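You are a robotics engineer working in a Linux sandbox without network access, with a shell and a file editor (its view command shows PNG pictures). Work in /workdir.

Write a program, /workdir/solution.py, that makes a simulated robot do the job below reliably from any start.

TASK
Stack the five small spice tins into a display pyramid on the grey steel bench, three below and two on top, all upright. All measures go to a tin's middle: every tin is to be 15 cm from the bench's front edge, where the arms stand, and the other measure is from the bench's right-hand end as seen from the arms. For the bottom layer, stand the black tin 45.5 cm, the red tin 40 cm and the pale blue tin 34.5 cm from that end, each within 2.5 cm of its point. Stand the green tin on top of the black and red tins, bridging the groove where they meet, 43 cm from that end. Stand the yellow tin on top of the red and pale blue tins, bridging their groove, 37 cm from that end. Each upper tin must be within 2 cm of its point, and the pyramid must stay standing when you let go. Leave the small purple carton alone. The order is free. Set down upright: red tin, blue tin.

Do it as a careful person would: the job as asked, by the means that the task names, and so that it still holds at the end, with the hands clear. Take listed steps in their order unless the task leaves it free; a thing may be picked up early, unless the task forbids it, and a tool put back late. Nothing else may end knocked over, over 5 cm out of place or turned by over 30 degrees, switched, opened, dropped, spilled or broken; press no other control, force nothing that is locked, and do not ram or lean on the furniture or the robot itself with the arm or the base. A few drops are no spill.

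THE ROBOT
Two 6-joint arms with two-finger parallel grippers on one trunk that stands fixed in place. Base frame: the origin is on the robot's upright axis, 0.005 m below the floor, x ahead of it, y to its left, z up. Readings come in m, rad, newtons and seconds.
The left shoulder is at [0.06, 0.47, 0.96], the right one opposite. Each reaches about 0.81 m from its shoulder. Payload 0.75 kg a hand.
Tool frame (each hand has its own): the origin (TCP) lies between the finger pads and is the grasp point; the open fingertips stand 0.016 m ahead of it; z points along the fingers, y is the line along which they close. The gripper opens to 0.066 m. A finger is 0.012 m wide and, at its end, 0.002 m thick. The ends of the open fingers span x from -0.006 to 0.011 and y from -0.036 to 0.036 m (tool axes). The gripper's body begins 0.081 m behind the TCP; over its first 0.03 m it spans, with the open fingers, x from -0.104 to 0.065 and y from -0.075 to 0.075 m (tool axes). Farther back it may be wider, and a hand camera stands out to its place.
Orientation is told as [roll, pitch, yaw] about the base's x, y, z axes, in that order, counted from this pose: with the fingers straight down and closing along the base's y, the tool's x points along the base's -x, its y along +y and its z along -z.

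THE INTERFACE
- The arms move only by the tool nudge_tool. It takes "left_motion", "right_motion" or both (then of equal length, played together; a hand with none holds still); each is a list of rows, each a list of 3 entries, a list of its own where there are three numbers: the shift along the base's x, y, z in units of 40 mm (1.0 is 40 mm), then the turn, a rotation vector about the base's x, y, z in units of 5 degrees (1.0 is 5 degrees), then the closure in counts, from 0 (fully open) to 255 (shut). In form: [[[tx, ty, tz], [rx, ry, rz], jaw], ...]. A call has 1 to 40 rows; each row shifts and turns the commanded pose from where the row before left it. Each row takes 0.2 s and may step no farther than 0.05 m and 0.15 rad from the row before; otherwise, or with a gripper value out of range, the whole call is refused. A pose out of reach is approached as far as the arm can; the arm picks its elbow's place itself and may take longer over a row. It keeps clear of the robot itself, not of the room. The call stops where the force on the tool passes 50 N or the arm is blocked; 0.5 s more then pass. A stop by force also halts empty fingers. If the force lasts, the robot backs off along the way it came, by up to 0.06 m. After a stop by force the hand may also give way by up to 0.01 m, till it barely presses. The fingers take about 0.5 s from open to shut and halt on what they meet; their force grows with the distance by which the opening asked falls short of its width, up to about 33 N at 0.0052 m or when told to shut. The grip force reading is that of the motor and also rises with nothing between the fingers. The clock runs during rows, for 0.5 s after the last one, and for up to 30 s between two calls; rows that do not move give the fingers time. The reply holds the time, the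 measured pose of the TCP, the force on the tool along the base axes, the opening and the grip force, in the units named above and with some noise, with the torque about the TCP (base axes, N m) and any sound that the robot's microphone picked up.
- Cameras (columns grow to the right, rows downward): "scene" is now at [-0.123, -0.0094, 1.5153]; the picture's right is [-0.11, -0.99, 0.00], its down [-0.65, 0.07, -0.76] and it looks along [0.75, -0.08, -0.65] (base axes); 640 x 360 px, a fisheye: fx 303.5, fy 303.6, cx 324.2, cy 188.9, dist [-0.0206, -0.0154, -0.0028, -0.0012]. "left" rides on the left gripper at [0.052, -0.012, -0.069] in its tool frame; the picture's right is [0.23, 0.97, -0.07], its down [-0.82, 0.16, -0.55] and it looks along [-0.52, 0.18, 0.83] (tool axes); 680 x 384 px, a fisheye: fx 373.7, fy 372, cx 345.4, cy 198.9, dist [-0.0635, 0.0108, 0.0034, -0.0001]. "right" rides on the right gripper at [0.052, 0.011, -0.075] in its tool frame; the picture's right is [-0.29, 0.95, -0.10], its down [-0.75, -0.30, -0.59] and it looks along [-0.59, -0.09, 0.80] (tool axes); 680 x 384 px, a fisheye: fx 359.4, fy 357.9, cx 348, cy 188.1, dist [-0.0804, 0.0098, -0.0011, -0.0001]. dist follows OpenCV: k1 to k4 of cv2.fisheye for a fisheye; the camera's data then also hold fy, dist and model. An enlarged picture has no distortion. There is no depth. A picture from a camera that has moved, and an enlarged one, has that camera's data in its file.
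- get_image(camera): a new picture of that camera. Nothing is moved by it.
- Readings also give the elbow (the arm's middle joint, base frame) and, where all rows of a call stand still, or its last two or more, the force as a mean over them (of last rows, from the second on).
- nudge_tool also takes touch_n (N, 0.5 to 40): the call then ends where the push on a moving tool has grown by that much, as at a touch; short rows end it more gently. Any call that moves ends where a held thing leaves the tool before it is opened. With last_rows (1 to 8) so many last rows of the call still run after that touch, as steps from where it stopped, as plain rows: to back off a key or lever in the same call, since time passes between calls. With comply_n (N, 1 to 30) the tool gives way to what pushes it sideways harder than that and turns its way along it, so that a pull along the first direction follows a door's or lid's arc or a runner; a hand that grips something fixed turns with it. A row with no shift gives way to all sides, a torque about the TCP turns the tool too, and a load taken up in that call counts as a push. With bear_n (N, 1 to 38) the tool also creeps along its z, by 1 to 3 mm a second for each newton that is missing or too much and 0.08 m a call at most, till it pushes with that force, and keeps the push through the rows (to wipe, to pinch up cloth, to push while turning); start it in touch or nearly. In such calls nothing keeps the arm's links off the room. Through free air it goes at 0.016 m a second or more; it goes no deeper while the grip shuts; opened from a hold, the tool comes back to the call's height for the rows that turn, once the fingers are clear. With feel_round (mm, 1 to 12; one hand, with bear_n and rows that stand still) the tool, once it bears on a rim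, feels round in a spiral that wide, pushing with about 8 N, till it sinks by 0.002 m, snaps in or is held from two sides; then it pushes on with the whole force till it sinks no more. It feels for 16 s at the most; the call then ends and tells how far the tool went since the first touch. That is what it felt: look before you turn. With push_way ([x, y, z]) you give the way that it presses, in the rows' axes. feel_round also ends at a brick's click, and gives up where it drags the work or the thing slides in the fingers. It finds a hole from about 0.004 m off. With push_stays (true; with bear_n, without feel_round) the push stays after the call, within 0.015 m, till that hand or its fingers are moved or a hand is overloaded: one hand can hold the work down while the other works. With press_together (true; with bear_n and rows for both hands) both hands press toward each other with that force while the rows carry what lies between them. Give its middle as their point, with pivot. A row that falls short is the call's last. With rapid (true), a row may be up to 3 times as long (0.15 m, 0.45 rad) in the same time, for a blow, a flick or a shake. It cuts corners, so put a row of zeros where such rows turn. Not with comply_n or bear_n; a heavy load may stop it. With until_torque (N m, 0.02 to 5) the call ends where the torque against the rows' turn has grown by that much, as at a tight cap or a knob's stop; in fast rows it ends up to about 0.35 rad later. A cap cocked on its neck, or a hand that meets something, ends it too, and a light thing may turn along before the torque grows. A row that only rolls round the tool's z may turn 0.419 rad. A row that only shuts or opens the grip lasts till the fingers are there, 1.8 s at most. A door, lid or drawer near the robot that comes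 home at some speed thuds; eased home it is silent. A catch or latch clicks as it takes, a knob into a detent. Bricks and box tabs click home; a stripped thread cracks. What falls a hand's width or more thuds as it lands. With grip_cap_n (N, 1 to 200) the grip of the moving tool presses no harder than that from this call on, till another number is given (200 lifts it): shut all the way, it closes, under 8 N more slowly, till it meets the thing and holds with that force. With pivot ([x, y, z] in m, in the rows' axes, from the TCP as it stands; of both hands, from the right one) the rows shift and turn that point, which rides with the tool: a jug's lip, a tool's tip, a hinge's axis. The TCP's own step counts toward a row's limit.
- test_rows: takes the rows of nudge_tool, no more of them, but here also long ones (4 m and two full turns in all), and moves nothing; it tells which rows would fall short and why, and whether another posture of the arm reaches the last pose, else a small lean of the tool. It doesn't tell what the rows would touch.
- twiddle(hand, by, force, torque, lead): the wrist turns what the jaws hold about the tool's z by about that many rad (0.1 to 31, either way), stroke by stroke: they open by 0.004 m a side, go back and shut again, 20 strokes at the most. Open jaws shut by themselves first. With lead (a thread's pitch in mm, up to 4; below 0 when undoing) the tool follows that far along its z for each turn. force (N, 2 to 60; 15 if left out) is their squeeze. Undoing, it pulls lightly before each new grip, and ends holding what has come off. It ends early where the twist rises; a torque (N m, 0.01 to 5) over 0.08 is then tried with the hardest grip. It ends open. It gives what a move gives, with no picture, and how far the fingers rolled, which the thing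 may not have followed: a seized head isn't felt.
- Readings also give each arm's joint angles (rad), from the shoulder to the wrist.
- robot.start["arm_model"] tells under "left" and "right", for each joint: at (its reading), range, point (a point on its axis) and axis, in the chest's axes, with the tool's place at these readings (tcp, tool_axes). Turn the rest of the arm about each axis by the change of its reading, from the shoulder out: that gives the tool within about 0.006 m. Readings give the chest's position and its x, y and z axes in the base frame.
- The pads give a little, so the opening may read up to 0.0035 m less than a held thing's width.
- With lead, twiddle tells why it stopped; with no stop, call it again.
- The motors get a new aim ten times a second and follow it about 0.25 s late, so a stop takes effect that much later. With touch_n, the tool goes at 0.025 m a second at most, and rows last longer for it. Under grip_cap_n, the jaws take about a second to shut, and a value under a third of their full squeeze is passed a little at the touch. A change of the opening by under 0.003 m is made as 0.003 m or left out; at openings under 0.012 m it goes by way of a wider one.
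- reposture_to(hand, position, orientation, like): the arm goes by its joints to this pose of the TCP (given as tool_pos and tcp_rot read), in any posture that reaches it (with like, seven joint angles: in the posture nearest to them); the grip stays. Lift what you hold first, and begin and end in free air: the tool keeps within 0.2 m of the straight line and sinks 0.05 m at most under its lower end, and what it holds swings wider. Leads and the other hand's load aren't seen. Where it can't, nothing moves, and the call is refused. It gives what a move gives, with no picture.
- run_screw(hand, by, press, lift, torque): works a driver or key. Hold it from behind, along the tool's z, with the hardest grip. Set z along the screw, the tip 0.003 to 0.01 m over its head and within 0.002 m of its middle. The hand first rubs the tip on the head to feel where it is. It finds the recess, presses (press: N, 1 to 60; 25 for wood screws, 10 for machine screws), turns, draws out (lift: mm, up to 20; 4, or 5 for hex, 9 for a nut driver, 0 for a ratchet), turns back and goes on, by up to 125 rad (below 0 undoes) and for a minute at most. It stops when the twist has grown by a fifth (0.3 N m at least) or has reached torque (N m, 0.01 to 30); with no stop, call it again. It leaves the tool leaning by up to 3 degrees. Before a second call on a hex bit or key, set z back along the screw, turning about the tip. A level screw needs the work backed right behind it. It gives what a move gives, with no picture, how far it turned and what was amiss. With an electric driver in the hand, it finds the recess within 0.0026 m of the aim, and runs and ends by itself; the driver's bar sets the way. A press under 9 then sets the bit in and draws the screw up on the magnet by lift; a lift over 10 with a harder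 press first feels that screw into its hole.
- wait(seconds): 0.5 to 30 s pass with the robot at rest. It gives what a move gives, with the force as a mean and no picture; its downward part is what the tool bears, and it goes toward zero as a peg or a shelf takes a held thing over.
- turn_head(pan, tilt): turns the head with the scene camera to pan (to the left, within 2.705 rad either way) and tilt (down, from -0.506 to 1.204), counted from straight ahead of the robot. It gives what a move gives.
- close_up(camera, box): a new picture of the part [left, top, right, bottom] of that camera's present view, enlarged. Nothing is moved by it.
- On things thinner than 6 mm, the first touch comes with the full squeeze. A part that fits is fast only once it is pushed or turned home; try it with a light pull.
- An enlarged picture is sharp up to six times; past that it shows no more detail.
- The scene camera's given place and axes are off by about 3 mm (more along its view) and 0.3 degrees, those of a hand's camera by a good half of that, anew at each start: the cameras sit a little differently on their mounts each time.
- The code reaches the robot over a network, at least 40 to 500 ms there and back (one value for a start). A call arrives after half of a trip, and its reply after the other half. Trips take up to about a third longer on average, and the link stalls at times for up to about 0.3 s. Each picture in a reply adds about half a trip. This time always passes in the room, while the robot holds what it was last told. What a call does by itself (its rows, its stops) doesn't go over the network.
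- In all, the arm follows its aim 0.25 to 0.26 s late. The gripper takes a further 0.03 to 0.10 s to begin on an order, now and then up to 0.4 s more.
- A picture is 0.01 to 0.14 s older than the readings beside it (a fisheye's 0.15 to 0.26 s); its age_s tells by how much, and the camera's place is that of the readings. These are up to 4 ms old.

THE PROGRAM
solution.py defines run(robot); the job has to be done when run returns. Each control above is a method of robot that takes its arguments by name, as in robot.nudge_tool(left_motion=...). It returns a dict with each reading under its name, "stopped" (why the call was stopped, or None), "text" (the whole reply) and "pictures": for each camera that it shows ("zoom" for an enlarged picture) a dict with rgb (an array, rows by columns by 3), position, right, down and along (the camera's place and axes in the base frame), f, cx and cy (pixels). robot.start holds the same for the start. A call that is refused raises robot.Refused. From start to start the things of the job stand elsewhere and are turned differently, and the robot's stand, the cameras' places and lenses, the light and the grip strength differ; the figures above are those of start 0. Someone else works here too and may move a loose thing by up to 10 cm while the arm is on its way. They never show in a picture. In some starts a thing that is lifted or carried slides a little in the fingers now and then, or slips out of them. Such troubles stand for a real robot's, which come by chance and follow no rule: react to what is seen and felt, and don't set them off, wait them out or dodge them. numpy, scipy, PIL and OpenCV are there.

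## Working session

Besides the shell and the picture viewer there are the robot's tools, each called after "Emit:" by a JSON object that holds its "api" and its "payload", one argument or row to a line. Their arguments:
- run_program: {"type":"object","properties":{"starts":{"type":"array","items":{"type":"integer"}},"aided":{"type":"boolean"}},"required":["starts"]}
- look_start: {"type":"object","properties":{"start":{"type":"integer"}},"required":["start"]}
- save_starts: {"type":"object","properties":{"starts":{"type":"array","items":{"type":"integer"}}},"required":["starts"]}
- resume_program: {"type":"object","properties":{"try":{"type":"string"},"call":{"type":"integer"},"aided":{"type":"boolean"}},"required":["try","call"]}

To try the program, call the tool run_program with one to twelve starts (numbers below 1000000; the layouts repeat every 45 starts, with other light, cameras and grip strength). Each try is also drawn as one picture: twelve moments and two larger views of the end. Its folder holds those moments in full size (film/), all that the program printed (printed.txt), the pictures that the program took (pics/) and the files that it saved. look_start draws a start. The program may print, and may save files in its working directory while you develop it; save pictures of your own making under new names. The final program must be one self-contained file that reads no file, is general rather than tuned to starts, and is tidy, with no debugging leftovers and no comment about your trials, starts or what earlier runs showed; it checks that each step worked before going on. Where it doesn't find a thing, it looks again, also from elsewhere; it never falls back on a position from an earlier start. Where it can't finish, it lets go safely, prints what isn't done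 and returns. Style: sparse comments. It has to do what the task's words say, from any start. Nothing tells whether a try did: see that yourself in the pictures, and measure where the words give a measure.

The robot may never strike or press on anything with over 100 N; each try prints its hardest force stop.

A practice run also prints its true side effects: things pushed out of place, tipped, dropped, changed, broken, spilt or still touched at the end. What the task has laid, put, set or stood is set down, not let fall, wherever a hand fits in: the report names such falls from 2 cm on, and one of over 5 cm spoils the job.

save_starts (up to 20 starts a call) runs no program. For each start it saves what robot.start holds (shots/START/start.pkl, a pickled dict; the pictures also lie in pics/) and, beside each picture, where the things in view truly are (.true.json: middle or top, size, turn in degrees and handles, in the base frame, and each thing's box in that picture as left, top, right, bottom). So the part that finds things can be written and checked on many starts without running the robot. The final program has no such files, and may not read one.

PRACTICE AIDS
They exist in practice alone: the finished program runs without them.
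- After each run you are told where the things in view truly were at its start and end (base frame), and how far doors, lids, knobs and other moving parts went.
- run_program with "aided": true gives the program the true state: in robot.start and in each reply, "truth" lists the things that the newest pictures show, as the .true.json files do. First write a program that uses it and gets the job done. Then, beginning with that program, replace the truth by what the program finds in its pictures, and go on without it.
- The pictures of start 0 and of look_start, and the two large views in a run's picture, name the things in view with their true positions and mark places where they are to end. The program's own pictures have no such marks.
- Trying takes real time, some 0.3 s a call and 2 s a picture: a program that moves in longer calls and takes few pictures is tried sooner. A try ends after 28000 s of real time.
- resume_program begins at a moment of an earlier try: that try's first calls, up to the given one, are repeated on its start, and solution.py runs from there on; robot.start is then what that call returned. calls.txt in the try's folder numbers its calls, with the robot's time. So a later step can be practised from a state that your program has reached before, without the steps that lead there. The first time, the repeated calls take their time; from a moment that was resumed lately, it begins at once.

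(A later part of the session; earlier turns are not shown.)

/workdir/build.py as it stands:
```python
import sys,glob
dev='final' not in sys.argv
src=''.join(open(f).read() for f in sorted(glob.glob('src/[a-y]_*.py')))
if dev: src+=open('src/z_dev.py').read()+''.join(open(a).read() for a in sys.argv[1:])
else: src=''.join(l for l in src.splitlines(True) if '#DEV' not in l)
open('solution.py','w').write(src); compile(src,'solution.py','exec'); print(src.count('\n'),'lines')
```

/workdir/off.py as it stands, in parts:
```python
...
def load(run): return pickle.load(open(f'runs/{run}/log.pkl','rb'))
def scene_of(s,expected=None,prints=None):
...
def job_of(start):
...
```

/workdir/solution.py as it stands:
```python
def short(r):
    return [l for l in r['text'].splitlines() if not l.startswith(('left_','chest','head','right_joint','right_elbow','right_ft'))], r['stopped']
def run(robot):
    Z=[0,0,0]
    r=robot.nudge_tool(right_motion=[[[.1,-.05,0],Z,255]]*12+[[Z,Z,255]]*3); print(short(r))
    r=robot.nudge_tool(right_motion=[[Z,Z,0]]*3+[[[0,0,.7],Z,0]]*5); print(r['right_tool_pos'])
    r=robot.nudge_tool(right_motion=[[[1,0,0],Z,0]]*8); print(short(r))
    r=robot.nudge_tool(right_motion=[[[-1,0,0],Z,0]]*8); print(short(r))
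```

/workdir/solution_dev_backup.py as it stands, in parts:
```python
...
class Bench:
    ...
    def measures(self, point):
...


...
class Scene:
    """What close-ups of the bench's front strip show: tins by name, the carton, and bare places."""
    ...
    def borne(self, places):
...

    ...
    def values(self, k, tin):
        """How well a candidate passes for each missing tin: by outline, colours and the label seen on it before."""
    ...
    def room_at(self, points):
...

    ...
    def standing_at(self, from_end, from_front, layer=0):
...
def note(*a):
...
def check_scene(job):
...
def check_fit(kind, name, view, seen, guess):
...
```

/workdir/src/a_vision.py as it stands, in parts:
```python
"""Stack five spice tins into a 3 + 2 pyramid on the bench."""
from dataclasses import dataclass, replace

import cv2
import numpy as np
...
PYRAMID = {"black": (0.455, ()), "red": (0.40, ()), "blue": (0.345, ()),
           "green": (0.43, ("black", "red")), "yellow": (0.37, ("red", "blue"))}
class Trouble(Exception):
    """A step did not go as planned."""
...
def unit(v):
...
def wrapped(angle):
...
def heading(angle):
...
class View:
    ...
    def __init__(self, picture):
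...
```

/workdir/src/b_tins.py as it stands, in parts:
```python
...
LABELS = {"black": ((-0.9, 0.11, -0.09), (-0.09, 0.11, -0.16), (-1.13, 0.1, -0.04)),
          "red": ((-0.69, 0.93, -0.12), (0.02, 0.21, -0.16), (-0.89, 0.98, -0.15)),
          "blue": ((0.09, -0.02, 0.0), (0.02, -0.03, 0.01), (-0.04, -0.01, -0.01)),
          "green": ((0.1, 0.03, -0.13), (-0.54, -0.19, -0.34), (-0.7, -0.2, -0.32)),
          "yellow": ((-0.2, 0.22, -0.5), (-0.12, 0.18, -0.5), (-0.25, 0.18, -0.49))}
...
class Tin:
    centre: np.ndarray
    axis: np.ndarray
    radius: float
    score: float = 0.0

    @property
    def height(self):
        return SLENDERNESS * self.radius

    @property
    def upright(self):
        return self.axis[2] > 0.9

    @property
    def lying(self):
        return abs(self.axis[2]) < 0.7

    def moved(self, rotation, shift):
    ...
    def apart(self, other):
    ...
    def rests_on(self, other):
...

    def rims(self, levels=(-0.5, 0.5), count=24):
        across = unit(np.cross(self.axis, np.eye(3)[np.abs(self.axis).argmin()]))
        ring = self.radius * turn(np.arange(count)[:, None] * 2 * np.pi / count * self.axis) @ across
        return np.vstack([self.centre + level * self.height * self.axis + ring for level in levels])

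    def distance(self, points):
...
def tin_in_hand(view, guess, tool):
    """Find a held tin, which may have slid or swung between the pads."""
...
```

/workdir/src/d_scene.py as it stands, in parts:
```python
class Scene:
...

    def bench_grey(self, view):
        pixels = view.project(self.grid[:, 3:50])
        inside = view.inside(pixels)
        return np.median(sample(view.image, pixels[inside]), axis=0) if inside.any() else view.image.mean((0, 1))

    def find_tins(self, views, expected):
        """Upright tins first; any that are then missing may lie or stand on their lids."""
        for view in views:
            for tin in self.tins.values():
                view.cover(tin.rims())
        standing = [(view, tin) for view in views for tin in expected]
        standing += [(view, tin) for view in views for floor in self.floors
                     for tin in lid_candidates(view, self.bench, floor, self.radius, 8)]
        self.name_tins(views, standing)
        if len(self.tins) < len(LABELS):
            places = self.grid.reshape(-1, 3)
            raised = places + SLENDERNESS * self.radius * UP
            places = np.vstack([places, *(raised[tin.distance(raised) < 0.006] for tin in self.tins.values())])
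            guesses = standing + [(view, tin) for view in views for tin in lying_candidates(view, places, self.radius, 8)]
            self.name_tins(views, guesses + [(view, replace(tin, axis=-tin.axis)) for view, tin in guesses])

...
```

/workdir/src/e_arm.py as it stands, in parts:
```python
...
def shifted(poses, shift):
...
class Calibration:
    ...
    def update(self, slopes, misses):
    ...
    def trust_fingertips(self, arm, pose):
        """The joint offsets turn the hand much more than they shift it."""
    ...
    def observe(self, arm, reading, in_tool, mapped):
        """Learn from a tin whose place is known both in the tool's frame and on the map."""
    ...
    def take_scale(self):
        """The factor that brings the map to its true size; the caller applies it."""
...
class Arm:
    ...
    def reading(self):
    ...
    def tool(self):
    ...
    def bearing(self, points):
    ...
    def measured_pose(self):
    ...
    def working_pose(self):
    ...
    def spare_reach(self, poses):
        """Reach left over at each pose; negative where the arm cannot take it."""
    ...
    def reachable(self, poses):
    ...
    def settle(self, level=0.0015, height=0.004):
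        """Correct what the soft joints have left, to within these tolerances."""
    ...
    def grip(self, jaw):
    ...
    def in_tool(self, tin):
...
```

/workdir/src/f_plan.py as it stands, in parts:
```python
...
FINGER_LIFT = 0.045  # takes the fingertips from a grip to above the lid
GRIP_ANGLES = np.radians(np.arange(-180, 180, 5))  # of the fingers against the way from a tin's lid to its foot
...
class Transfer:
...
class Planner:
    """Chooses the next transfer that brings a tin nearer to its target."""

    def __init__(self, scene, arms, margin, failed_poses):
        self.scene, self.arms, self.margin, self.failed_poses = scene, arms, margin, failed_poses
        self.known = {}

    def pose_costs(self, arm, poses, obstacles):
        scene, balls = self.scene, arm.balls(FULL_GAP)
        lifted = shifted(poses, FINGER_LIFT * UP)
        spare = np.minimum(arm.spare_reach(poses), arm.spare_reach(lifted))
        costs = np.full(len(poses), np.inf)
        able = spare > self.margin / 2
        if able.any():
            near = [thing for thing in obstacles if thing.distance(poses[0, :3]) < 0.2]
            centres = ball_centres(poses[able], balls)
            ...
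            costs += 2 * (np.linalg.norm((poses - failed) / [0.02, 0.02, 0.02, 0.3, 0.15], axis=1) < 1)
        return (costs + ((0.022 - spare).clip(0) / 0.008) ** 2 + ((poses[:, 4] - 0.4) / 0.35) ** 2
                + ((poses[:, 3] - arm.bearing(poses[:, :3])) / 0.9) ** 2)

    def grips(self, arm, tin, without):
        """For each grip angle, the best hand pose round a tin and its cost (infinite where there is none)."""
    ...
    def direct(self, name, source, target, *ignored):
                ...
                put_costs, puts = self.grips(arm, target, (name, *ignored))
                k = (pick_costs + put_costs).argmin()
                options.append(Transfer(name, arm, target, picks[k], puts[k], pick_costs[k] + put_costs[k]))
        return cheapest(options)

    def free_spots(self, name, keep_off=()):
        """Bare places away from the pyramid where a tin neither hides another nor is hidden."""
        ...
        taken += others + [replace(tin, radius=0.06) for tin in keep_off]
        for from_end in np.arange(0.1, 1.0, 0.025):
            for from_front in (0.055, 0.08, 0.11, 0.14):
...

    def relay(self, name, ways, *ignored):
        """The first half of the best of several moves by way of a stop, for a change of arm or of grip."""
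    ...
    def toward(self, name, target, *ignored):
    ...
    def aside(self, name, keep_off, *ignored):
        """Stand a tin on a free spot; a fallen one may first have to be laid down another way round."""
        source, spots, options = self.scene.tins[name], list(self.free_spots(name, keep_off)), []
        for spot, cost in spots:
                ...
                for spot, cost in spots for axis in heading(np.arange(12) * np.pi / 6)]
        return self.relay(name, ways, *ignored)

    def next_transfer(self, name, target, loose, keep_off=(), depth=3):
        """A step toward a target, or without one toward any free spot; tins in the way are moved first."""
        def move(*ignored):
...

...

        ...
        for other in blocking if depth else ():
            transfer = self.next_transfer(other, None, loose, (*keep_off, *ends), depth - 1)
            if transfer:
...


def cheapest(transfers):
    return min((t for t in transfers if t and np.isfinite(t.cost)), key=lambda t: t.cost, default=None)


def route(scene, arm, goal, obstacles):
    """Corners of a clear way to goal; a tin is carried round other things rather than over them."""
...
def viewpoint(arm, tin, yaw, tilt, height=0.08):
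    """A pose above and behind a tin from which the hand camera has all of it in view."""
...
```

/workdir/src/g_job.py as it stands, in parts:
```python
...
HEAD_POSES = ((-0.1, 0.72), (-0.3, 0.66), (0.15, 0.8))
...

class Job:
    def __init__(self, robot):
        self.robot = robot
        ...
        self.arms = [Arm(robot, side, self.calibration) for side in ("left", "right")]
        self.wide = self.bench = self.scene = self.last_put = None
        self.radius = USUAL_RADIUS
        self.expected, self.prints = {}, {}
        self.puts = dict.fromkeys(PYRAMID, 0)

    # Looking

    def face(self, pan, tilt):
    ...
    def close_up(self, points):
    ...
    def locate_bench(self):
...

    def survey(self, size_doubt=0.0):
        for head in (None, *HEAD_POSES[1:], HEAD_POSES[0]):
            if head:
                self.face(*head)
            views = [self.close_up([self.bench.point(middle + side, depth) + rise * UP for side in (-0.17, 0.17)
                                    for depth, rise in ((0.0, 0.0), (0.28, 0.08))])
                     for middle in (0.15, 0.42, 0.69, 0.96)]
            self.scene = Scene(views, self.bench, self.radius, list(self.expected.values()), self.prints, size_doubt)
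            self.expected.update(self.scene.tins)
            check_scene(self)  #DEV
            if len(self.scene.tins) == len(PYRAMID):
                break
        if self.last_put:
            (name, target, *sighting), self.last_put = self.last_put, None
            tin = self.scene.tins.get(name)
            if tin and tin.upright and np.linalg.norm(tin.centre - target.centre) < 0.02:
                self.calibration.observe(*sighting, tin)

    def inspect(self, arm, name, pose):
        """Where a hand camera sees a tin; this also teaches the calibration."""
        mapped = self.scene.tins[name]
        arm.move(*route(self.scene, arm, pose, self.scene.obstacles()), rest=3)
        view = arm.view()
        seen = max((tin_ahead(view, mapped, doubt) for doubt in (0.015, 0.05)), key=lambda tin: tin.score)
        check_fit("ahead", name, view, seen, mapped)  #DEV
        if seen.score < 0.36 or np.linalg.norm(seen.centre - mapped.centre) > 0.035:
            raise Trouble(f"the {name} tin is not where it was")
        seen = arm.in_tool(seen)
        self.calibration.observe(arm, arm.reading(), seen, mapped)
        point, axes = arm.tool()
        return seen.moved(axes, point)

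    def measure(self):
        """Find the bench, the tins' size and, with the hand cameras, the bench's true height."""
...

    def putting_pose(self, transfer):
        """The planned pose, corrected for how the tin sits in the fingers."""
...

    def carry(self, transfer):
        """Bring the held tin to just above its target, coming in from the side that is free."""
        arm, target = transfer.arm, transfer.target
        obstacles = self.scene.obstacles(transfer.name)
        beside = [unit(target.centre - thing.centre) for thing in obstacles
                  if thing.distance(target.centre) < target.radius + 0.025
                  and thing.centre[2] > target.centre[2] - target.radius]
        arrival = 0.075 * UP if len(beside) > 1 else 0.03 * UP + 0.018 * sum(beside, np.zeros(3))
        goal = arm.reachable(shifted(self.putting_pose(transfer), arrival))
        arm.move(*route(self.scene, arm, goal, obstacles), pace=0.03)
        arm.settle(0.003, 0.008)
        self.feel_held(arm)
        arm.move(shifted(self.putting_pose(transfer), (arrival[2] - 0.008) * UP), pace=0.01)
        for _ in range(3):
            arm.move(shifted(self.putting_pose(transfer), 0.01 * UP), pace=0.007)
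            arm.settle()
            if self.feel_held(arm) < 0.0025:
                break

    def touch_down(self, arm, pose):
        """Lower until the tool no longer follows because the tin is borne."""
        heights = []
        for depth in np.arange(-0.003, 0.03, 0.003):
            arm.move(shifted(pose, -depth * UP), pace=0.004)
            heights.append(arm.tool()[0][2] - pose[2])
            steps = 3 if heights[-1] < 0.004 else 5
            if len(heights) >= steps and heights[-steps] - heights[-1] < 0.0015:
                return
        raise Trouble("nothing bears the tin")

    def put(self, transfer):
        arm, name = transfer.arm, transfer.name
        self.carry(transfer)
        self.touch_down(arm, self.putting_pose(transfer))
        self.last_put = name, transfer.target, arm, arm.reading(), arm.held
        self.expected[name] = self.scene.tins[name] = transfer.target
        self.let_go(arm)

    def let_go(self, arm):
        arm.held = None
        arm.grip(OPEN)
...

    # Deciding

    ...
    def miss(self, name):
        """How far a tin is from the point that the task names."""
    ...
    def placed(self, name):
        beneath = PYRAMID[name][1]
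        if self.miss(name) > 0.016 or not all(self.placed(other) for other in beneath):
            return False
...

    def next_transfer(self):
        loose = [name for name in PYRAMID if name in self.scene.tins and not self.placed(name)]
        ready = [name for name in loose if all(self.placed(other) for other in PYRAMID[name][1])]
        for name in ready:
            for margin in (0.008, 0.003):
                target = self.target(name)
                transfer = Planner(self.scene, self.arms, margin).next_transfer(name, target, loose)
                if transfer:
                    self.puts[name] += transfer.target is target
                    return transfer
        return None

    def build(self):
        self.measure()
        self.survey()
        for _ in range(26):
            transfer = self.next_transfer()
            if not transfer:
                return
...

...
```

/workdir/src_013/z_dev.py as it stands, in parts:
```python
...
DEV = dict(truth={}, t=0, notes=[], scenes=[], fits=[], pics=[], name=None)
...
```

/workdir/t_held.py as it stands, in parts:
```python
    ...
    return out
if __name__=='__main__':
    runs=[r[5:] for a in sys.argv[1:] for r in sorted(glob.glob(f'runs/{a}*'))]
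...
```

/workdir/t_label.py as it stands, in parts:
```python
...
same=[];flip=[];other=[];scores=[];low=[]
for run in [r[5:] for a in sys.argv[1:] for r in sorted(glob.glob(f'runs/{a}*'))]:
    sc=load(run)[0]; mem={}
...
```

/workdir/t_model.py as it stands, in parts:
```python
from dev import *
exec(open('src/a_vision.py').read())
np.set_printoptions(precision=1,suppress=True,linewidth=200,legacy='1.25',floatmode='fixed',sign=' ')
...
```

```bash
cd /workdir && export OMP_NUM_THREADS=1 && python3 - <<'E'
p='src/f_plan.py'; s=open(p).read()
s=s.replace('''                k = (pick_costs + put_costs).argmin()
                options.append(Transfer(name, arm, target, picks[k], puts[k], pick_costs[k] + put_costs[k]))
''','''                costs = pick_costs + put_costs
                best = np.argsort(costs)[:6]
                between = shifted(np.linspace(picks[best], puts[best], 10), FINGER_LIFT * UP)
                options += [Transfer(name, arm, target, picks[k], puts[k], costs[k])
                            for k in best[(arm.spare_reach(between) > -0.03).all(0)]]
''')
open(p,'w').write(s)

p='src/g_job.py'; s=open(p).read()
s=s.replace('''class Job:
''','''def succeeds(step, *arguments):
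    try:
        step(*arguments)
    except Trouble as trouble:
        print("Trouble:", trouble)
        note("TROUBLE", trouble)  #DEV
        return False
    return True


class Job:
''')
s=s.replace('''        self.wide = self.bench = self.scene = self.last_put = None
''','''        self.wide = self.bench = self.scene = self.last_put = self.waiting = None
''')
s=s.replace('''        self.puts = dict.fromkeys(PYRAMID, 0)
''','''        self.puts = dict.fromkeys(PYRAMID, 0)
        self.not_set_down, self.failed_poses = set(), []
''')
a=s.index('    def survey'); b=s.index('    def inspect')
s=s[:a]+'''    def survey(self, size_doubt=0.0):
        for head in (None, *HEAD_POSES[1:], HEAD_POSES[0]):
            if head:
                self.face(*head)
            views = [self.close_up([self.bench.point(middle + side, depth) + rise * UP for side in (-0.17, 0.17)
                                    for depth, rise in ((0.0, 0.0), (0.28, 0.08))])
                     for middle in (0.15, 0.42, 0.69, 0.96)]
            self.scene = Scene(views, self.bench, self.radius, list(self.expected.values()), self.prints, size_doubt)
            check_scene(self)  #DEV
            if self.scene.complete:
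                break
        else:
            self.search_from_above()
        self.expected.update(self.scene.tins)
        if self.last_put:
            (name, target, *sighting), self.last_put = self.last_put, None
            tin = self.scene.tins.get(name)
            if tin and tin.upright and tin.apart(target) < 0.02:
                self.calibration.observe(*sighting, tin)

    def search_from_above(self):
        """Look for missing tins with the hand cameras, which see behind the others."""
        for from_end in (0.3, 0.5, 0.7, 0.9):
            place = self.scene.standing_at(from_end, 0.2)
            arm = min(self.arms, key=lambda arm: np.linalg.norm(place.centre - arm.shoulder))
            pose = arm.reachable(np.array([*(place.centre + 0.16 * UP), arm.bearing(place.centre), 0.0]))
            if not self.scene.complete and succeeds(self.go, arm, pose):
                self.scene.find_tins([arm.view()], [])
                check_scene(self)  #DEV
            self.park(arm)

'''+s[b:]
s=s.replace('''        arm.move(*route(self.scene, arm, pose, self.scene.obstacles()), rest=3)
        view = arm.view()''','''        self.go(arm, pose)
        view = arm.view()''')
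a=s.index('    def measure'); b=s.index('    def putting_pose')
s=s[:a]+'''    def sight_twice(self, arm):
        tins = self.scene.tins
        name = min(tins, key=lambda name: np.linalg.norm(tins[name].centre - arm.shoulder))
        tins[name].radius = self.radius
        for offset in (-0.5, 0.5):
            self.inspect(arm, name, viewpoint(arm, tins[name], arm.bearing(tins[name].centre) + offset, 0.4, 0.1))

    def measure(self):
        """Find the bench, the tins' size and, with the hand cameras, the bench's true height."""
        for arm in self.arms:
            self.park(arm)
        self.locate_bench()
        self.survey(size_doubt=0.0008)
        if not self.scene.tins:
            raise Trouble("no tin is to be seen")
        self.radius = float(np.median([tin.radius for tin in self.scene.tins.values()]))
        for arm in self.arms:
            self.calibration.trust_fingertips(arm, arm.working_pose())
        sighted = []
        for arm in self.arms * 3:
            if arm not in sighted and self.scene.tins:
                if succeeds(self.sight_twice, arm):
                    sighted.append(arm)
                self.park(arm)
                if arm not in sighted:
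                    self.survey()
        if not sighted:
            raise Trouble("the bench's height could not be measured")
        scale, eye = self.calibration.take_scale(), self.wide.position
        self.bench = replace(self.bench, corner=eye + scale * (self.bench.corner - eye))
        self.radius *= scale
        self.expected = {}

    # Handling

    def go(self, arm, pose):
        arm.move(*route(self.scene, arm, pose, self.scene.obstacles()), rest=3)

    def park(self, arm):
        """Swing an empty hand out of the scene camera's way."""
        yaw = 0.9 * np.sign(arm.shoulder[1])
        pose = np.array([*(arm.shoulder + 0.29 * heading(yaw) + 0.16 * UP), yaw / 2, 0.3])
        ahead = np.array([*(arm.shoulder + (0.28, 0, 0.16)), 0, 0.3])
        for _ in range(3):
            corners = [ahead] if arm.bearing(arm.pose[:3]) * yaw < 0 else [pose]
            if self.scene:
                corners = route(self.scene, arm, corners[0], self.scene.obstacles())
            if np.linalg.norm(arm.pose[:3] - pose[:3]) < 0.02 or succeeds(arm.move, *corners, pose):
                return
        raise Trouble(f"the {arm.side} arm is blocked")

    def check_held(self, arm):
        """Update where the held tin sits in the fingers; tells how far it had moved."""
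        point, axes = arm.tool()
        guess = arm.held.moved(axes, point)
        view = arm.view()
        seen = tin_in_hand(view, guess, axes)
        check_fit("held", None, view, seen, guess)  #DEV
        if seen.score < 0.36:
            return 0.0
        arm.held = arm.in_tool(seen)
        return seen.apart(guess)

    def pick(self, transfer):
        arm, name = transfer.arm, transfer.name
        mapped = self.scene.tins[name]
        seen = self.inspect(arm, name, viewpoint(arm, mapped, *transfer.pick[3:]))
        pose = shifted(transfer.pick, seen.centre - mapped.centre)
        above = arm.reachable(shifted(pose, FINGER_LIFT * UP))
        arm.move(shifted(above, 0.02 * UP), above, pace=0.025)
        arm.settle(0.003, 0.008)
        arm.move(pose, pace=0.012)
        arm.settle(0.0025, 0.003)
        arm.grip(SHUT)
        if abs(arm.gap() + 0.0015 - 2 * self.radius) > 0.005:
            raise Trouble(f"the fingers have not closed on the {name} tin")
        arm.held = arm.in_tool(seen)
        arm.held.centre[1] = 0
        self.not_set_down.add(name)
        arm.move(above, pace=0.015)
        arm.settle(0.008, 0.006)
        if self.check_held(arm) > 0.02:
            raise Trouble(f"the {name} tin has slid too far for a safe grip")

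'''+s[b:]
a=s.index('    def carry'); b=s.index('    # Deciding')
s=s[:a]+'''    def carry(self, transfer):
        """Bring the held tin to just above its target, coming in from the side that is free."""
        arm, target = transfer.arm, transfer.target
        obstacles = self.scene.obstacles(transfer.name)
        beside = [unit(target.centre - thing.centre) for thing in obstacles
                  if thing.distance(target.centre) < target.radius + 0.025 and not target.rests_on(thing)]
        arrival = 0.075 * UP if len(beside) > 1 else 0.038 * UP + 0.018 * sum(beside, np.zeros(3)) * [1, 1, 0]
        goal = arm.reachable(shifted(self.putting_pose(transfer), arrival))
        arm.move(*route(self.scene, arm, goal, obstacles), pace=0.03)
        arm.settle(0.003, 0.012)
        self.check_held(arm)
        arm.move(shifted(self.putting_pose(transfer), (arrival[2] - 0.008) * UP), pace=0.01)
        for _ in range(3):
            arm.move(shifted(self.putting_pose(transfer), 0.01 * UP), pace=0.007)
            if self.check_held(arm) < 0.0025:
                break
        arm.settle()

    def touch_down(self, transfer, pose):
        """Lower until the tool no longer follows because the tin is borne."""
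        arm, heights = transfer.arm, []
        for height in np.arange(arm.pose[2] - pose[2] - 0.007, -0.03, -0.003):
            arm.move(shifted(pose, height * UP), pace=0.004)
            heights.append(arm.tool()[0][2] - pose[2])
            steps = 3 if heights[-1] < 0.004 else 5
            if len(heights) >= steps and heights[-steps] - heights[-1] < 0.0015:
                self.not_set_down.discard(transfer.name)
                self.last_put = transfer.name, transfer.target, arm, arm.reading(), arm.held
                point, axes = arm.tool()
                self.scene.tins[transfer.name], arm.held = arm.held.moved(axes, point), None
                return
        raise Trouble("nothing bears the tin")

    def put(self, transfer):
        self.carry(transfer)
        self.touch_down(transfer, self.putting_pose(transfer))
        self.expected[transfer.name] = transfer.target

    def put_nearby(self, transfer):
        """Set the held tin down where it came from, where it was going or on a free spot, whichever is handiest."""
        arm, name = transfer.arm, transfer.name
        self.check_held(arm)
        point, axes = arm.tool()
        tin = arm.held.moved(axes, point)
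        planner = Planner(self.scene, [arm], 0.003, self.failed_poses)
        k = np.abs(wrapped(GRIP_ANGLES - np.arctan2(-arm.held.axis[0], -arm.held.axis[2]))).argmin()
        options = []
        for spot, cost in ((self.scene.tins[name], 0), (transfer.target, 0), *planner.free_spots(name)):
            costs, poses = planner.grips(arm, spot, (name,))
            options.append(replace(transfer, target=spot, put=poses[k], cost=cost + costs[k] + 40 * spot.apart(tin)))
        if not cheapest(options):
            raise Trouble("no place for the tin is within reach")
        foot = tin.rims()[:, 2].min() - self.bench.corner[2]
        arm.move(arm.reachable(shifted(arm.measured_pose(), max(0.035 - foot, 0.01) * UP)), pace=0.012)
        self.failed_poses.append(transfer.put)
        self.put(cheapest(options))

    def put_straight_down(self, transfer):
        arm = transfer.arm
        arm.move(arm.measured_pose())
        point, axes = arm.tool()
        foot = arm.held.moved(axes, point).rims()[:, 2].min() - self.bench.corner[2]
        self.touch_down(transfer, shifted(arm.pose, -foot * UP))

    def let_go(self, arm):
        arm.held = None
        arm.grip(OPEN)
        clear = arm.pose.copy()
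        clear[2] = arm.tool()[0][2] + FINGER_LIFT + 0.02
        arm.move(arm.reachable(clear), pace=0.015)
        succeeds(arm.settle, 0.01, 0.01)

    def perform(self, transfer):
        """Whatever happens, this ends with the tin out of the hand and the hand parked."""
        arm = transfer.arm
        if not succeeds(self.pick, transfer):
            self.failed_poses.append(transfer.pick)
        elif not succeeds(self.put, transfer) and arm.held:
            self.failed_poses.append(transfer.put)
        for remedy in (self.put_nearby, self.put_nearby, self.put_straight_down, self.put_straight_down):
            if arm.held:
                succeeds(remedy, transfer)
        if not any(succeeds(self.let_go, arm) for _ in range(3)):
            raise Trouble(f"the {arm.side} hand does not come clear")
        self.park(arm)

'''+s[b:]
s=s.replace("        self.failed_poses.append(transfer.put)\n        self.put(cheapest(options))","        self.put(cheapest(options))")
s=s.replace('''        if self.miss(name) > 0.016 or not all(''','''        if name in self.not_set_down or self.miss(name) > 0.016 or not all(''')
a=s.index('    def next_transfer'); b=s.index('    def build')
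s=s[:a]+'''    def next_transfer(self):
        """Fallen tins come first, then one for which room has just been made, then the building order."""
        tins = self.scene.tins
        loose = [name for name in PYRAMID if name in tins and not self.placed(name)]
        ready = [name for name in loose if tins[name].upright and all(map(self.placed, PYRAMID[name][1]))]
        urgent = [name for name in loose if not tins[name].upright] + [name for name in loose if name == self.waiting]
        for name in dict.fromkeys(urgent + ready):
            target = self.target(name) if name in ready else None
            for margin, depth in ((0.008, 0), (0.003, 0), (0.008, 3), (0.003, 3)):
                planner = Planner(self.scene, self.arms, margin, self.failed_poses)
                transfer = planner.next_transfer(name, target, loose, depth)
                if transfer:
                    self.puts[name] += transfer.target is target
                    self.waiting = name if transfer.name != name else None
                    return transfer
        return None

'''+s[b:]
open(p,'w').write(s)
p='src/f_plan.py'; s=open(p).read()
s=s.replace("def next_transfer(self, name, target, loose, keep_off=(), depth=3):","def next_transfer(self, name, target, loose, depth, keep_off=()):")
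s=s.replace("self.next_transfer(other, None, loose, (*keep_off, *ends), depth - 1)","self.next_transfer(other, None, loose, depth - 1, (*keep_off, *ends))")
open(p,'w').write(s)
E
python3 build.py
```

```text
1402 lines
```

```bash
cd /workdir && export OMP_NUM_THREADS=1 && python3 - <<'E'
p='src/f_plan.py'; s=open(p).read()
a=s.index('    def next_transfer'); b=s.index('def cheapest')
s=s[:a]+'''    def next_transfer(self, name, target, movable, keep_off=(), depth=3):
        """A step toward a target, or without one toward any free spot; tins in the way are moved first."""
        def move(*ignored):
            return self.toward(name, target, *ignored) if target else self.aside(name, keep_off, *ignored)

        def blocks(other):
            room = source.radius + (0.001 if other in self.placed else 0.012)
            return tins[other].rests_on(source) or (target and tins[other].beside(target, room))

        tins = self.scene.tins
        source = tins[name]
        ends = [source, target] if target else [source]
        gaps = {other: min(tin.distance(end.centre) for end in ends) for other, tin in tins.items() if other != name}
        blocking = [other for other in gaps if blocks(other)]
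        if not blocking:
            near = sorted((n for n in movable if gaps.get(n, 1) < 0.13), key=lambda n: (n in self.placed, gaps[n]))
            transfer = move()
            if transfer or not move(*near):
                return transfer
            blocking = [other for other in near if move(other)] or near
        for other in blocking:
            if depth and other in movable:
                transfer = self.next_transfer(other, None, movable - {name}, (*keep_off, *ends), depth - 1)
                if transfer:
                    return transfer
        return None


'''+s[b:]
s=s.replace('''    def __init__(self, scene, arms, margin, failed_poses):
        self.scene, self.arms, self.margin, self.failed_poses = scene, arms, margin, failed_poses
''','''    def __init__(self, scene, arms, margin, failed_poses, placed=()):
        self.scene, self.arms, self.margin = scene, arms, margin
        self.failed_poses, self.placed = failed_poses, placed
''')
open(p,'w').write(s)
p='src/b_tins.py'; s=open(p).read()
s=s.replace('''    def rims(self,''','''    def beside(self, other, room):
        return self.distance(other.centre) < room and not other.rests_on(self)

    def rims(self,''')
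s=s.replace("return self.distance(other.centre) < room and","return self.distance(other.centre) < other.radius + gap and").replace("def beside(self, other, room)","def beside(self, other, gap)")
open(p,'w').write(s)
p='src/f_plan.py'; s=open(p).read()
s=s.replace('''            room = source.radius + (0.001 if other in self.placed else 0.012)
            return tins[other].rests_on(source) or (target and tins[other].beside(target, room))''','''            gap = 0.001 if other in self.placed else 0.012
            return tins[other].rests_on(source) or (target and tins[other].beside(target, gap))''')
open(p,'w').write(s)

p='src/g_job.py'; s=open(p).read()
s=s.replace('''        beside = [unit(target.centre - thing.centre) for thing in obstacles
                  if thing.distance(target.centre) < target.radius + 0.025 and not target.rests_on(thing)]
''','''        beside = [unit(target.centre - thing.centre) for thing in obstacles if thing.beside(target, 0.025)]
''')
a=s.index('        loose = [name for name in PYRAMID'); b=s.index('                if transfer:\n                    self.puts')
s=s[:a]+'''        placed = set(filter(self.placed, tins))
        loose = [name for name in PYRAMID if name in tins and name not in placed]
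        ready = [name for name in loose if tins[name].upright and placed.issuperset(PYRAMID[name][1])]
        urgent = [name for name in loose if not tins[name].upright] + [name for name in loose if name == self.waiting]
        for name in dict.fromkeys(urgent + ready):
            target = self.target(name) if name in ready else None
            for movable, margin in product((set(loose), set(tins)), (0.008, 0.003)):
                planner = Planner(self.scene, self.arms, margin, self.failed_poses, placed)
                transfer = planner.next_transfer(name, target, movable)
'''+s[b:]
s=s.replace('''        arm.held.centre[1] = 0
''','''        arm.held = replace(arm.held, centre=arm.held.centre * [1, 0, 1], axis=unit(arm.held.axis * [1, 0, 1]))
''').replace('''        arm.held = arm.in_tool(seen)
        arm.held = replace(arm.held, centre=arm.held.centre * [1, 0, 1], axis=unit(arm.held.axis * [1, 0, 1]))
''','''        held = arm.in_tool(seen)
        arm.held = replace(held, centre=held.centre * [1, 0, 1], axis=unit(held.axis * [1, 0, 1]))
''')
s=s.replace('''        if self.check_held(arm) > 0.02:
''','''        if self.check_held(arm) > 0.02:
            self.put_straight_down(transfer)
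''')
open(p,'w').write(s)
p='src/a_vision.py'; s=open(p).read()
s=s.replace("from dataclasses import dataclass, replace\n","from dataclasses import dataclass, replace\nfrom itertools import product\n")
open(p,'w').write(s)
p='src/d_scene.py'; s=open(p).read()
s=s.replace('''    def bench_grey(self''','''    @property
    def complete(self):
        return len(self.tins) == len(PYRAMID)

    def bench_grey(self''').replace("if len(self.tins) < len(LABELS):","if not self.complete:")
open(p,'w').write(s)
p='src/z_dev.py'; s=open(p).read()
s=s.replace("""{'' if t.upright else ' LYING'}\"""","""{'' if t.upright else ' LYING ' + str(t.axis)}\"""")
open(p,'w').write(s)
E
python3 build.py; cat > fake.py <<'E'
"""Planner-only rollouts on logged scenes."""
from off import *
import sys,time,glob
from dataclasses import replace
def setup(run,k=1):
    sc=load(run)[0]; job=job_of(int(run.split('start')[1])); P={}
    job.scene=scene_of(sc[1],[],P)
    if k!=1: job.scene=scene_of(sc[k],[],P)
    job.bench,job.radius=job.scene.bench,job.scene.radius
    return job
def rollout(job,verbose=True):
    out=[]
    for _ in range(20):
        t0=time.process_time(); t=job.next_transfer()
        if not t: break
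        a=t.arm; sp=min(a.spare_reach(S.shifted(p,S.FINGER_LIFT*S.UP)) for p in (t.pick,t.put))
        rel=lambda p:np.degrees([p[3]-a.bearing(p[:3]),p[4]]).round().astype(int).tolist()
        out.append(f"{t.name[:3]} {a.side[0]}>{(job.bench.measures(t.target.centre)*1000).round().astype(int).tolist()}{'L' if t.target.lying else ''} {rel(t.pick)}{rel(t.put)} c{t.cost:.0f} sp{sp*1000:.0f}"+(f" {time.process_time()-t0:.0f}s" if time.process_time()-t0>3 else ''))
        job.scene.tins[t.name]=t.target
    return all(map(job.placed,S.PYRAMID)),out
if __name__=='__main__':
    for run in [r[5:] for a in sys.argv[1:] for r in sorted(glob.glob(f'runs/{a}*'))]:
        ok,out=rollout(setup(run)); print(run,ok,len(out),' | '.join(out).replace(', ',','))
E
python3 fake.py 013 | cut -c1-420; python3 -c "
from fake import *
print(rollout(setup('013_start14',4)))"
```

```text
1413 lines
013_start12 True 7 bla r>[455,150] [10,40][-10,40] c4 sp15 | red r>[600,80] [0,25][0,25] c10 sp39 | red r>[400,150] [0,10][30,10] c4 sp27 | blu r>[345,150] [0,20][50,20] c1 sp120 | gre r>[429,150] [0,55][-10,55] c6 sp16 | yel l>[650,110] [60,30][0,30] c8 sp25 | yel r>[371,150] [0,25][50,25] c1 sp25
013_start13 True 6 bla r>[455,150] [0,25][0,25] c2 sp19 | red r>[400,150] [0,25][40,25] c1 sp37 | blu r>[345,150] [0,20][40,20] c1 sp50 | gre l>[550,80] [-10,20][0,20] c6 sp34 | gre r>[429,150] [0,30][0,30] c0 sp33 | yel r>[371,150] [0,45][40,45] c4 sp14
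013_start14 True 7 bla r>[455,150] [0,50][-40,50] c5 sp19 | red r>[400,150] [0,15][30,15] c3 sp22 | blu r>[345,150] [0,20][40,20] c1 sp109 | gre l>[575,80] [10,30][0,30] c6 sp26 | gre r>[429,150] [0,25][0,25] c0 sp55 | yel l>[600,80] [0,25][0,25] c6 sp32 | yel r>[371,150] [0,25][40,25] c1 sp37
013_start15 True 6 bla r>[455,150] [-10,30][0,30] c6 sp10 | red r>[400,150] [0,25][40,25] c1 sp69 | blu r>[345,150] [0,20][40,20] c1 sp127 | gre r>[429,150] [0,55][-20,55] c5 sp19 | yel l>[650,110] [0,30][0,30] c6 sp32 | yel r>[371,150] [0,30][40,30] c1 sp21
013_start16 True 8 bla l>[525,80] [0,30][0,30] c7 sp32 | bla r>[455,150] [0,25][0,25] c0 sp48 | red r>[400,150] [0,35][40,35] c1 sp30 | blu r>[345,150] [0,20][40,20] c1 sp71 | gre l>[550,80] [0,25][0,25] c6 sp32 | gre r>[429,150] [0,25][0,25] c0 sp32 | yel l>[550,80] [30,25][0,25] c7 sp32 | yel r>[371,150] [0,25][40,25] c1 sp32
013_start17 True 5 bla r>[455,150] [0,35][50,35] c2 sp18 | red r>[400,150] [0,20][40,20] c1 sp20 | blu r>[345,150] [0,25][50,25] c1 sp44 | gre r>[429,150] [10,50][0,50] c7 sp20 | yel r>[371,150] [0,60][50,60] c9 sp13
013_start18 True 6 bla r>[455,150] [0,30][20,30] c5 sp9 | red r>[400,150] [0,30][40,30] c1 sp21 | blu r>[345,150] [0,20][40,20] c1 sp23 | gre l>[429,150] [-40,55][0,55] c11 sp12 | yel l>[550,80] [-10,20][0,20] c7 sp46 | yel r>[371,150] [0,35][40,35] c1 sp19
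013_start19 True 8 bla l>[455,150] [20,45][0,45] c4 sp15 | red l>[500,55] [0,25][0,25] c9 sp39 | red r>[400,150] [0,15][20,15] c2 sp27 | blu r>[345,150] [0,25][40,25] c1 sp77 | gre l>[550,80] [0,25][0,25] c6 sp59 | gre r>[429,150] [0,30][0,30] c0 sp28 | yel l>[525,80] [0,25][0,25] c7 sp42 | yel r>[371,150] [-10,25][30,25] c0 sp28
013_start30 True 6 bla l>[455,150] [-20,40][-30,40] c4 sp21 | red r>[400,150] [0,55][50,55] c6 sp24 | blu r>[345,150] [-10,20][40,20] c1 sp40 | gre l>[429,150] [-10,45][0,45] c3 sp15 | yel l>[525,80] [-70,10][20,10] c10 sp27 | yel r>[371,150] [-10,30][40,30] c1 sp27
013_start43 True 7 bla l>[455,150] [20,55][0,55] c7 sp24 | red r>[400,150] [0,55][70,55] c9 sp16 | blu r>[345,150] [0,20][40,20] c1 sp38 | gre l>[550,80] [0,25][0,25] c6 sp39 | gre r>[429,150] [0,35][0,35] c1 sp26 | yel l>[525,80] [70,25][0,25] c9 sp22 | yel r>[371,150] [-10,30][40,30] c1 sp25
(True, ['blu r>[250, 110] [20, -25][-30, 65] c22 sp15', 'blu r>[345, 150] [0, 25][40, 25] c1 sp122', 'gre l>[575, 80] [10, 30][0, 30] c6 sp26', 'gre r>[430, 151] [0, 25][0, 25] c0 sp55', 'yel l>[600, 80] [0, 25][0, 25] c6 sp32', 'yel r>[373, 150] [0, 25][40, 25] c1 sp37'])
```

```bash
cd /workdir && export OMP_NUM_THREADS=1 && sed -i 's|((poses\[:, 4\] - 0.4) / 0.35) \*\* 2|((np.abs(poses[:, 4]) - 0.4) / 0.35) ** 2|' src/f_plan.py && python3 build.py && cat > t_mc.py <<'E'
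from fake import *
import copy
rng=np.random.default_rng(int(sys.argv[1])); res=[]
for run in ['013_start13','013_start16','013_start18','013_start30']:
    base=setup(run); tins0=dict(base.scene.tins)
    for trial in range(int(sys.argv[2])):
        job=base; job.scene.tins=dict(tins0); job.waiting=None; job.puts=dict.fromkeys(S.PYRAMID,0)
        for _ in range(rng.integers(0,6)):
            t=job.next_transfer(); job.scene.tins[t.name]=t.target
        t=job.next_transfer(); src=job.scene.tins[t.name]
        for _ in range(100):
            c=src.centre+rng.uniform(0,1)*(t.target.centre-src.centre)+rng.normal(0,.035,3); c[2]=job.bench.corner[2]+job.radius
            L=S.Tin(c,S.heading(rng.uniform(0,6.28)),job.radius)
            if rng.random()<.1: L=S.Tin(c+(L.height/2-L.radius)*S.UP,-S.UP,L.radius)
            if job.bench.measures(c)[1]>.02 and job.scene.room_at(c)>.025 and all(o.distance(L.rims((-.5,0,.5))).min()>0 for o in job.scene.obstacles(t.name)): break
        job.scene.tins[t.name]=L
        gap=min(o.distance(L.rims((-.5,0,.5))).min() for o in job.scene.obstacles(t.name))
        ok,out=rollout(job); res.append(ok)
        n=max([k for k,o in enumerate(out) if o.startswith(t.name[:3])] or [0])
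        print(ok,len(out),t.name,(job.bench.measures(c)*1000).round(),L.axis,f'gap{gap*1000:.0f}',' | '.join(out[:min(n,3)]).replace(', ',','),flush=True)
print(np.mean(res))
E
timeout 570 python3 t_mc.py 0 10 | cut -c1-220
```

```text
1413 lines
True 4 yellow [578. 112.] [ 0.9 -0.5  0. ] gap68 yel l>[975,140]L [13,25][1,25] c9 sp59 3s | yel l>[975,140] [1,-30][-20,60] c4 sp48 | yel l>[550,80] [0,25][0,25] c7 sp63
True 5 green [522.  73.] [1. 0. 0.] gap41 gre l>[975,140]L [51,30][1,30] c10 sp22 4s | gre l>[975,140] [1,-30][-20,60] c4 sp48 | gre l>[550,80] [0,25][0,25] c7 sp63
True 5 green [547.  73.] [-0.3  1.   0. ] gap51 gre l>[975,110]L [-23,15][-90,15] c15 sp37 4s | gre l>[975,110] [90,-40][-20,50] c6 sp166 | gre l>[550,80] [0,25][0,25] c7 sp63
True 9 black [541.  98.] [-0.7 -0.7  0. ] gap29 red l>[725,140] [20,25][0,25] c3 sp44 | bla r>[450,55] [170,-45][0,45] c18 sp87
True 8 blue [352. 133.] [-0.8  0.6  0. ] gap2 red r>[175,110] [30,20][0,20] c3 sp31 3s | blu r>[275,80]L [105,-5][59,-5] c20 sp21 | blu r>[275,80] [59,-30][-20,60] c6 sp43
True 2 yellow [608.  56.] [-0.5  0.9  0. ] gap125 yel l>[600,110] [169,-40][-10,50] c14 sp161
True 7 red [365. 153.] [-1.   0.3  0. ] gap36 red r>[100,110]L [127,-10][52,-10] c27 sp17 | red r>[100,110] [52,-40][-20,50] c4 sp33
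True 3 yellow [574.  61.] [0.8 0.5 0. ] gap100 yel r>[150,110]L [-22,35][46,35] c11 sp30 5s | yel r>[150,110] [46,-35][-20,55] c4 sp26
True 4 yellow [593. 112.] [ 0.2 -1.   0. ] gap88 yel l>[975,140]L [-33,25][1,25] c10 sp57 3s | yel l>[975,140] [1,-30][-20,60] c4 sp48 | yel l>[550,80] [0,25][0,25] c7 sp63
True 6 red [450.  72.] [-0.1 -1.   0. ] gap30 red r>[525,80] [-144,-40][0,50] c13 sp115
False 2 green [706. 229.] [0.6 0.8 0. ] gap203 
True 5 green [548.  61.] [1.  0.3 0. ] gap70 gre r>[125,110]L [-36,25][-6,25] c10 sp25 5s | gre r>[125,110] [-6,-30][-20,60] c4 sp34
True 8 black [527.  62.] [-1.  -0.1  0. ] gap47 bla r>[525,80] [134,-40][-10,50] c11 sp77
True 6 blue [281. 115.] [-0.9  0.4  0. ] gap75 blu r>[250,110] [129,-40][-20,50] c9 sp167
True 11 black [673.  26.] [0.7 0.7 0. ] gap7 red l>[825,140] [-10,20][0,20] c2 sp81 | bla r>[150,110]L [-15,45][20,45] c12 sp22 | bla r>[150,110] [20,-30][20,60] c4 sp35
True 6 blue [269.  93.] [-0.2  1.   0. ] gap79 blu r>[250,110] [78,-40][-20,50] c5 sp79
True 9 red [602.  79.] [ 0.4 -0.9  0. ] gap97 red l>[800,80]L [-17,25][58,25] c13 sp61 | red l>[775,80] [58,-40][20,50] c5 sp37 | red l>[550,80] [0,25][0,25] c6 sp32
True 5 green [551.  92.] [-0.6 -0.8  0. ] gap56 gre r>[600,80]L [6,35][-23,35] c14 sp31 3s | gre l>[625,110] [-103,-40][-10,50] c8 sp15
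True 4 green [437.  73.] [-0.2 -1.   0. ] gap24 gre r>[550,80] [-145,-40][0,50] c20 sp115
True 5 green [673. 122.] [0.3 0.9 0. ] gap158 gre l>[675,140] [107,-40][-10,50] c7 sp42 | gre l>[550,80] [0,25][0,25] c5 sp32
True 3 yellow [672.  66.] [ 0.1 -1.   0. ] gap26 yel l>[625,110] [-45,-25][30,65] c12 sp12 | yel l>[550,80] [0,25][0,25] c7 sp64
True 12 green [490. 193.] [-0. -0. -1.] gap10 blu r>[250,110] [40,20][0,20] c2 sp23 9s | red r>[150,140] [40,30][0,30] c3 sp21 7s | bla r>[550,80] [0,35][0,35] c3 sp19 3s
True 4 yellow [538.  81.] [ 0.7 -0.7  0. ] gap56 yel l>[900,110]L [-2,20][38,20] c10 sp33 | yel l>[900,110] [38,-35][-20,55] c4 sp44 | yel l>[550,80] [0,25][0,25] c8 sp64
True 4 yellow [620.  75.] [-0.2 -1.   0. ] gap79 yel l>[900,110]L [-63,20][38,20] c11 sp59 5s | yel l>[900,110] [38,-35][-20,55] c4 sp44 | yel l>[550,80] [0,25][0,25] c8 sp64
True 4 yellow [546.  50.] [ 0.4 -0.9  0. ] gap76 yel l>[900,110]L [-21,20][38,20] c10 sp53 5s | yel l>[900,110] [38,-35][-20,55] c4 sp44 | yel l>[550,80] [0,25][0,25] c8 sp64
False 2 green [492. 216.] [-0.3 -1.   0. ] gap16 
True 8 black [416. 109.] [-1. -0.  0.] gap7 red r>[300,80] [-30,25][0,25] c3 sp88 | bla r>[450,55] [140,-40][-10,50] c12 sp77
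True 12 yellow [439. 102.] [-0.3  1.   0. ] gap2 gre r>[250,110] [0,35][0,35] c2 sp26 | blu r>[150,140] [40,20][0,20] c2 sp23 | red r>[600,80] [70,60][10,60] c25 sp5
True 4 green [461.  26.] [-0.9  0.4  0. ] gap66 gre r>[500,55] [107,-40][-10,50] c9 sp39
True 12 green [494. 199.] [ 0.6 -0.8  0. ] gap17 blu r>[250,110] [40,20][0,20] c2 sp23 5s | red r>[150,140] [40,30][0,30] c3 sp21 4s | bla r>[450,55] [0,35][0,35] c3 sp33
True 7 red [579.  48.] [-0. -0. -1.] gap108 red r>[225,110]L [0,50][94,-40] c16 sp74 4s | red r>[225,110] [-86,-40][-20,50] c6 sp71
True 10 blue [401.  83.] [0.2 1.  0. ] gap20 bla l>[600,110] [-40,45][10,45] c6 sp18 4s | red r>[225,140] [-40,25][0,25] c2 sp25 5s | blu r>[100,110]L [34,25][-42,25] c10 sp76
True 7 blue [327. 146.] [-1.   0.3  0. ] gap21 red r>[175,140] [40,25][0,25] c2 sp25 | blu r>[275,80] [126,-40][-20,50] c10 sp87 | red r>[400,150] [0,25][40,25] c1 sp25
True 8 black [614. 102.] [ 0.9 -0.3  0. ] gap12 bla l>[825,140]L [21,-5][16,-5] c12 sp28 | bla l>[825,140] [16,-30][30,60] c5 sp44
True 6 blue [350. 101.] [0.4 0.9 0. ] gap14 blu r>[100,110]L [24,25][-42,25] c9 sp99 | blu r>[100,110] [-42,-35][-20,55] c4 sp30
True 4 yellow [493. 112.] [-0. -0. -1.] gap5 yel l>[675,110]L [20,50][-86,-40] c18 sp77 3s | yel l>[675,110] [94,-40][20,50] c6 sp94 | yel l>[525,80] [0,25][0,25] c7 sp81
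True 8 black [413. 217.] [ 1.  -0.1  0. ] gap93 bla r>[100,110]L [-45,50][-42,50] c16 sp14 | bla r>[100,110] [-42,-35][-20,55] c4 sp30
True 9 black [641. 107.] [-0.3 -0.9  0. ] gap14 red l>[800,110] [20,25][0,25] c2 sp185 | bla l>[600,110] [-70,-35][20,55] c6 sp29
True 9 blue [385.  96.] [ 0.7 -0.7  0. ] gap4 bla l>[600,110] [-20,35][0,35] c3 sp16 | red r>[200,140] [-10,20][0,20] c2 sp27 | blu r>[275,80] [-87,-40][-20,50] c10 sp8
True 6 yellow [511. 113.] [-0.8 -0.6  0. ] gap20 gre r>[250,110] [0,30][0,30] c2 sp21 | bla l>[675,110] [-10,35][0,35] c5 sp22 | yel r>[150,140] [167,-40][20,50] c16 sp62
0.95
```

```bash
cd /workdir && export OMP_NUM_THREADS=1 && python3 - <<'E'
p='src/f_plan.py'; s=open(p).read()
a=s.index('        source, spots, options = self.scene.tins[name], list('); b=s.index('        return self.relay(name, ways, *ignored)\n\n    def next')
s=s[:a]+'''        source, options, ways = self.scene.tins[name], [], []
        for spot, cost in self.free_spots(name, keep_off):
            cost += 10 * np.linalg.norm(spot.centre - source.centre)
            move = self.direct(name, source, spot, *ignored)
            if move:
                options.append(replace(move, cost=move.cost + cost))
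            ways += [(Tin(spot.centre + (spot.radius - spot.height / 2) * UP, axis, spot.radius), spot, 2 * cost)
                     for axis in heading(np.arange(12) * np.pi / 6)]
        if options or source.upright:
            return cheapest(options)
'''+s[b:]
s=s.replace("for from_end in np.arange(0.1, 1.0, 0.025):","for from_end in np.arange(0.125, 1.0, 0.025):")
open(p,'w').write(s)
E
cat > x_lay.py <<'E'


_next = Job.next_transfer
LAY = dict(n=0)
def _lay(self):
    tins = self.scene.tins
    if any(not t.upright for t in tins.values()):
        return _next(self)
    rng = np.random.default_rng(int(abs(self.bench.yaw) * 1e5) + LAY['n'])
    if LAY['n'] >= 3:
        return None
    LAY['n'] += 1
    P = Planner(self.scene, self.arms, 0.008, [])
    for _ in range(3000):
        name = list(tins)[rng.integers(len(tins))]
        spot = self.scene.standing_at(rng.uniform(.3, .7), rng.uniform(.08, .17))
        if min(o.distance(spot.centre) for o in self.scene.obstacles(name)) < .06 or self.scene.room_at(spot.centre) < .04:
            continue
        t = P.direct(name, tins[name], Tin(spot.centre + (spot.radius - spot.height / 2) * UP, heading(np.array(rng.uniform(0, 6.28))), spot.radius))
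        if t and t.cost < 14:
            return t
Job.next_transfer = _lay
E
python3 build.py x_lay.py
```

```text
1436 lines
```

Emit:
{"api": "run_program", "payload": {
  "starts": [20],
  "aided": true
}}

```text
start 20: the program ran to its end; ended at 348 s after 165 calls; force stops 0; side effects: none; picture: runs/015_start20/film.png
truly, at the start (base frame, m): pepper tin middle [0.475, 0.201, 0.926], turned 92.0 degrees; packing bench corner top [0.538, -0.299, 0.895], turned -90.0 degrees; chilli powder tin middle [0.479, 0.11, 0.926], turned 86.0 degrees; aniseed tin middle [0.469, -0.205, 0.926], turned -90.0 degrees; bay leaf tin middle [0.576, 0.21, 0.926], turned -162.0 degrees; pine nut tin middle [0.528, 0.335, 0.926], turned 89.0 degrees; yeast carton middle [0.489, 0.446, 0.925], turned -35.0 degrees; orange half middle [0.693, 0.709, 0.924], turned 127.0 degrees; orange half middle [0.691, 0.792, 0.924], turned 119.0 degrees; orange half middle [0.69, 0.876, 0.924], turned 117.0 degrees; walnut middle [0.701, 0.584, 0.918], turned 14.0 degrees
truly, at the end (base frame, m): pepper tin middle [0.475, 0.201, 0.926], turned 92.0 degrees; packing bench corner top [0.538, -0.299, 0.895], turned -90.0 degrees; chilli powder tin middle [0.479, 0.11, 0.926], turned 86.0 degrees; aniseed tin middle [0.447, -0.121, 0.926], turned -75.0 degrees; bay leaf tin middle [0.576, 0.21, 0.926], turned -162.0 degrees; pine nut tin middle [0.528, 0.335, 0.926], turned 89.0 degrees; yeast carton middle [0.489, 0.446, 0.925], turned -35.0 degrees
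Trouble: right arm: the tin has left the fingers
Trouble: the fingers have not closed on the blue tin
Trouble: right arm: out of reach
Not done: these tins are not in their places: black, red, blue, green, yellow
```

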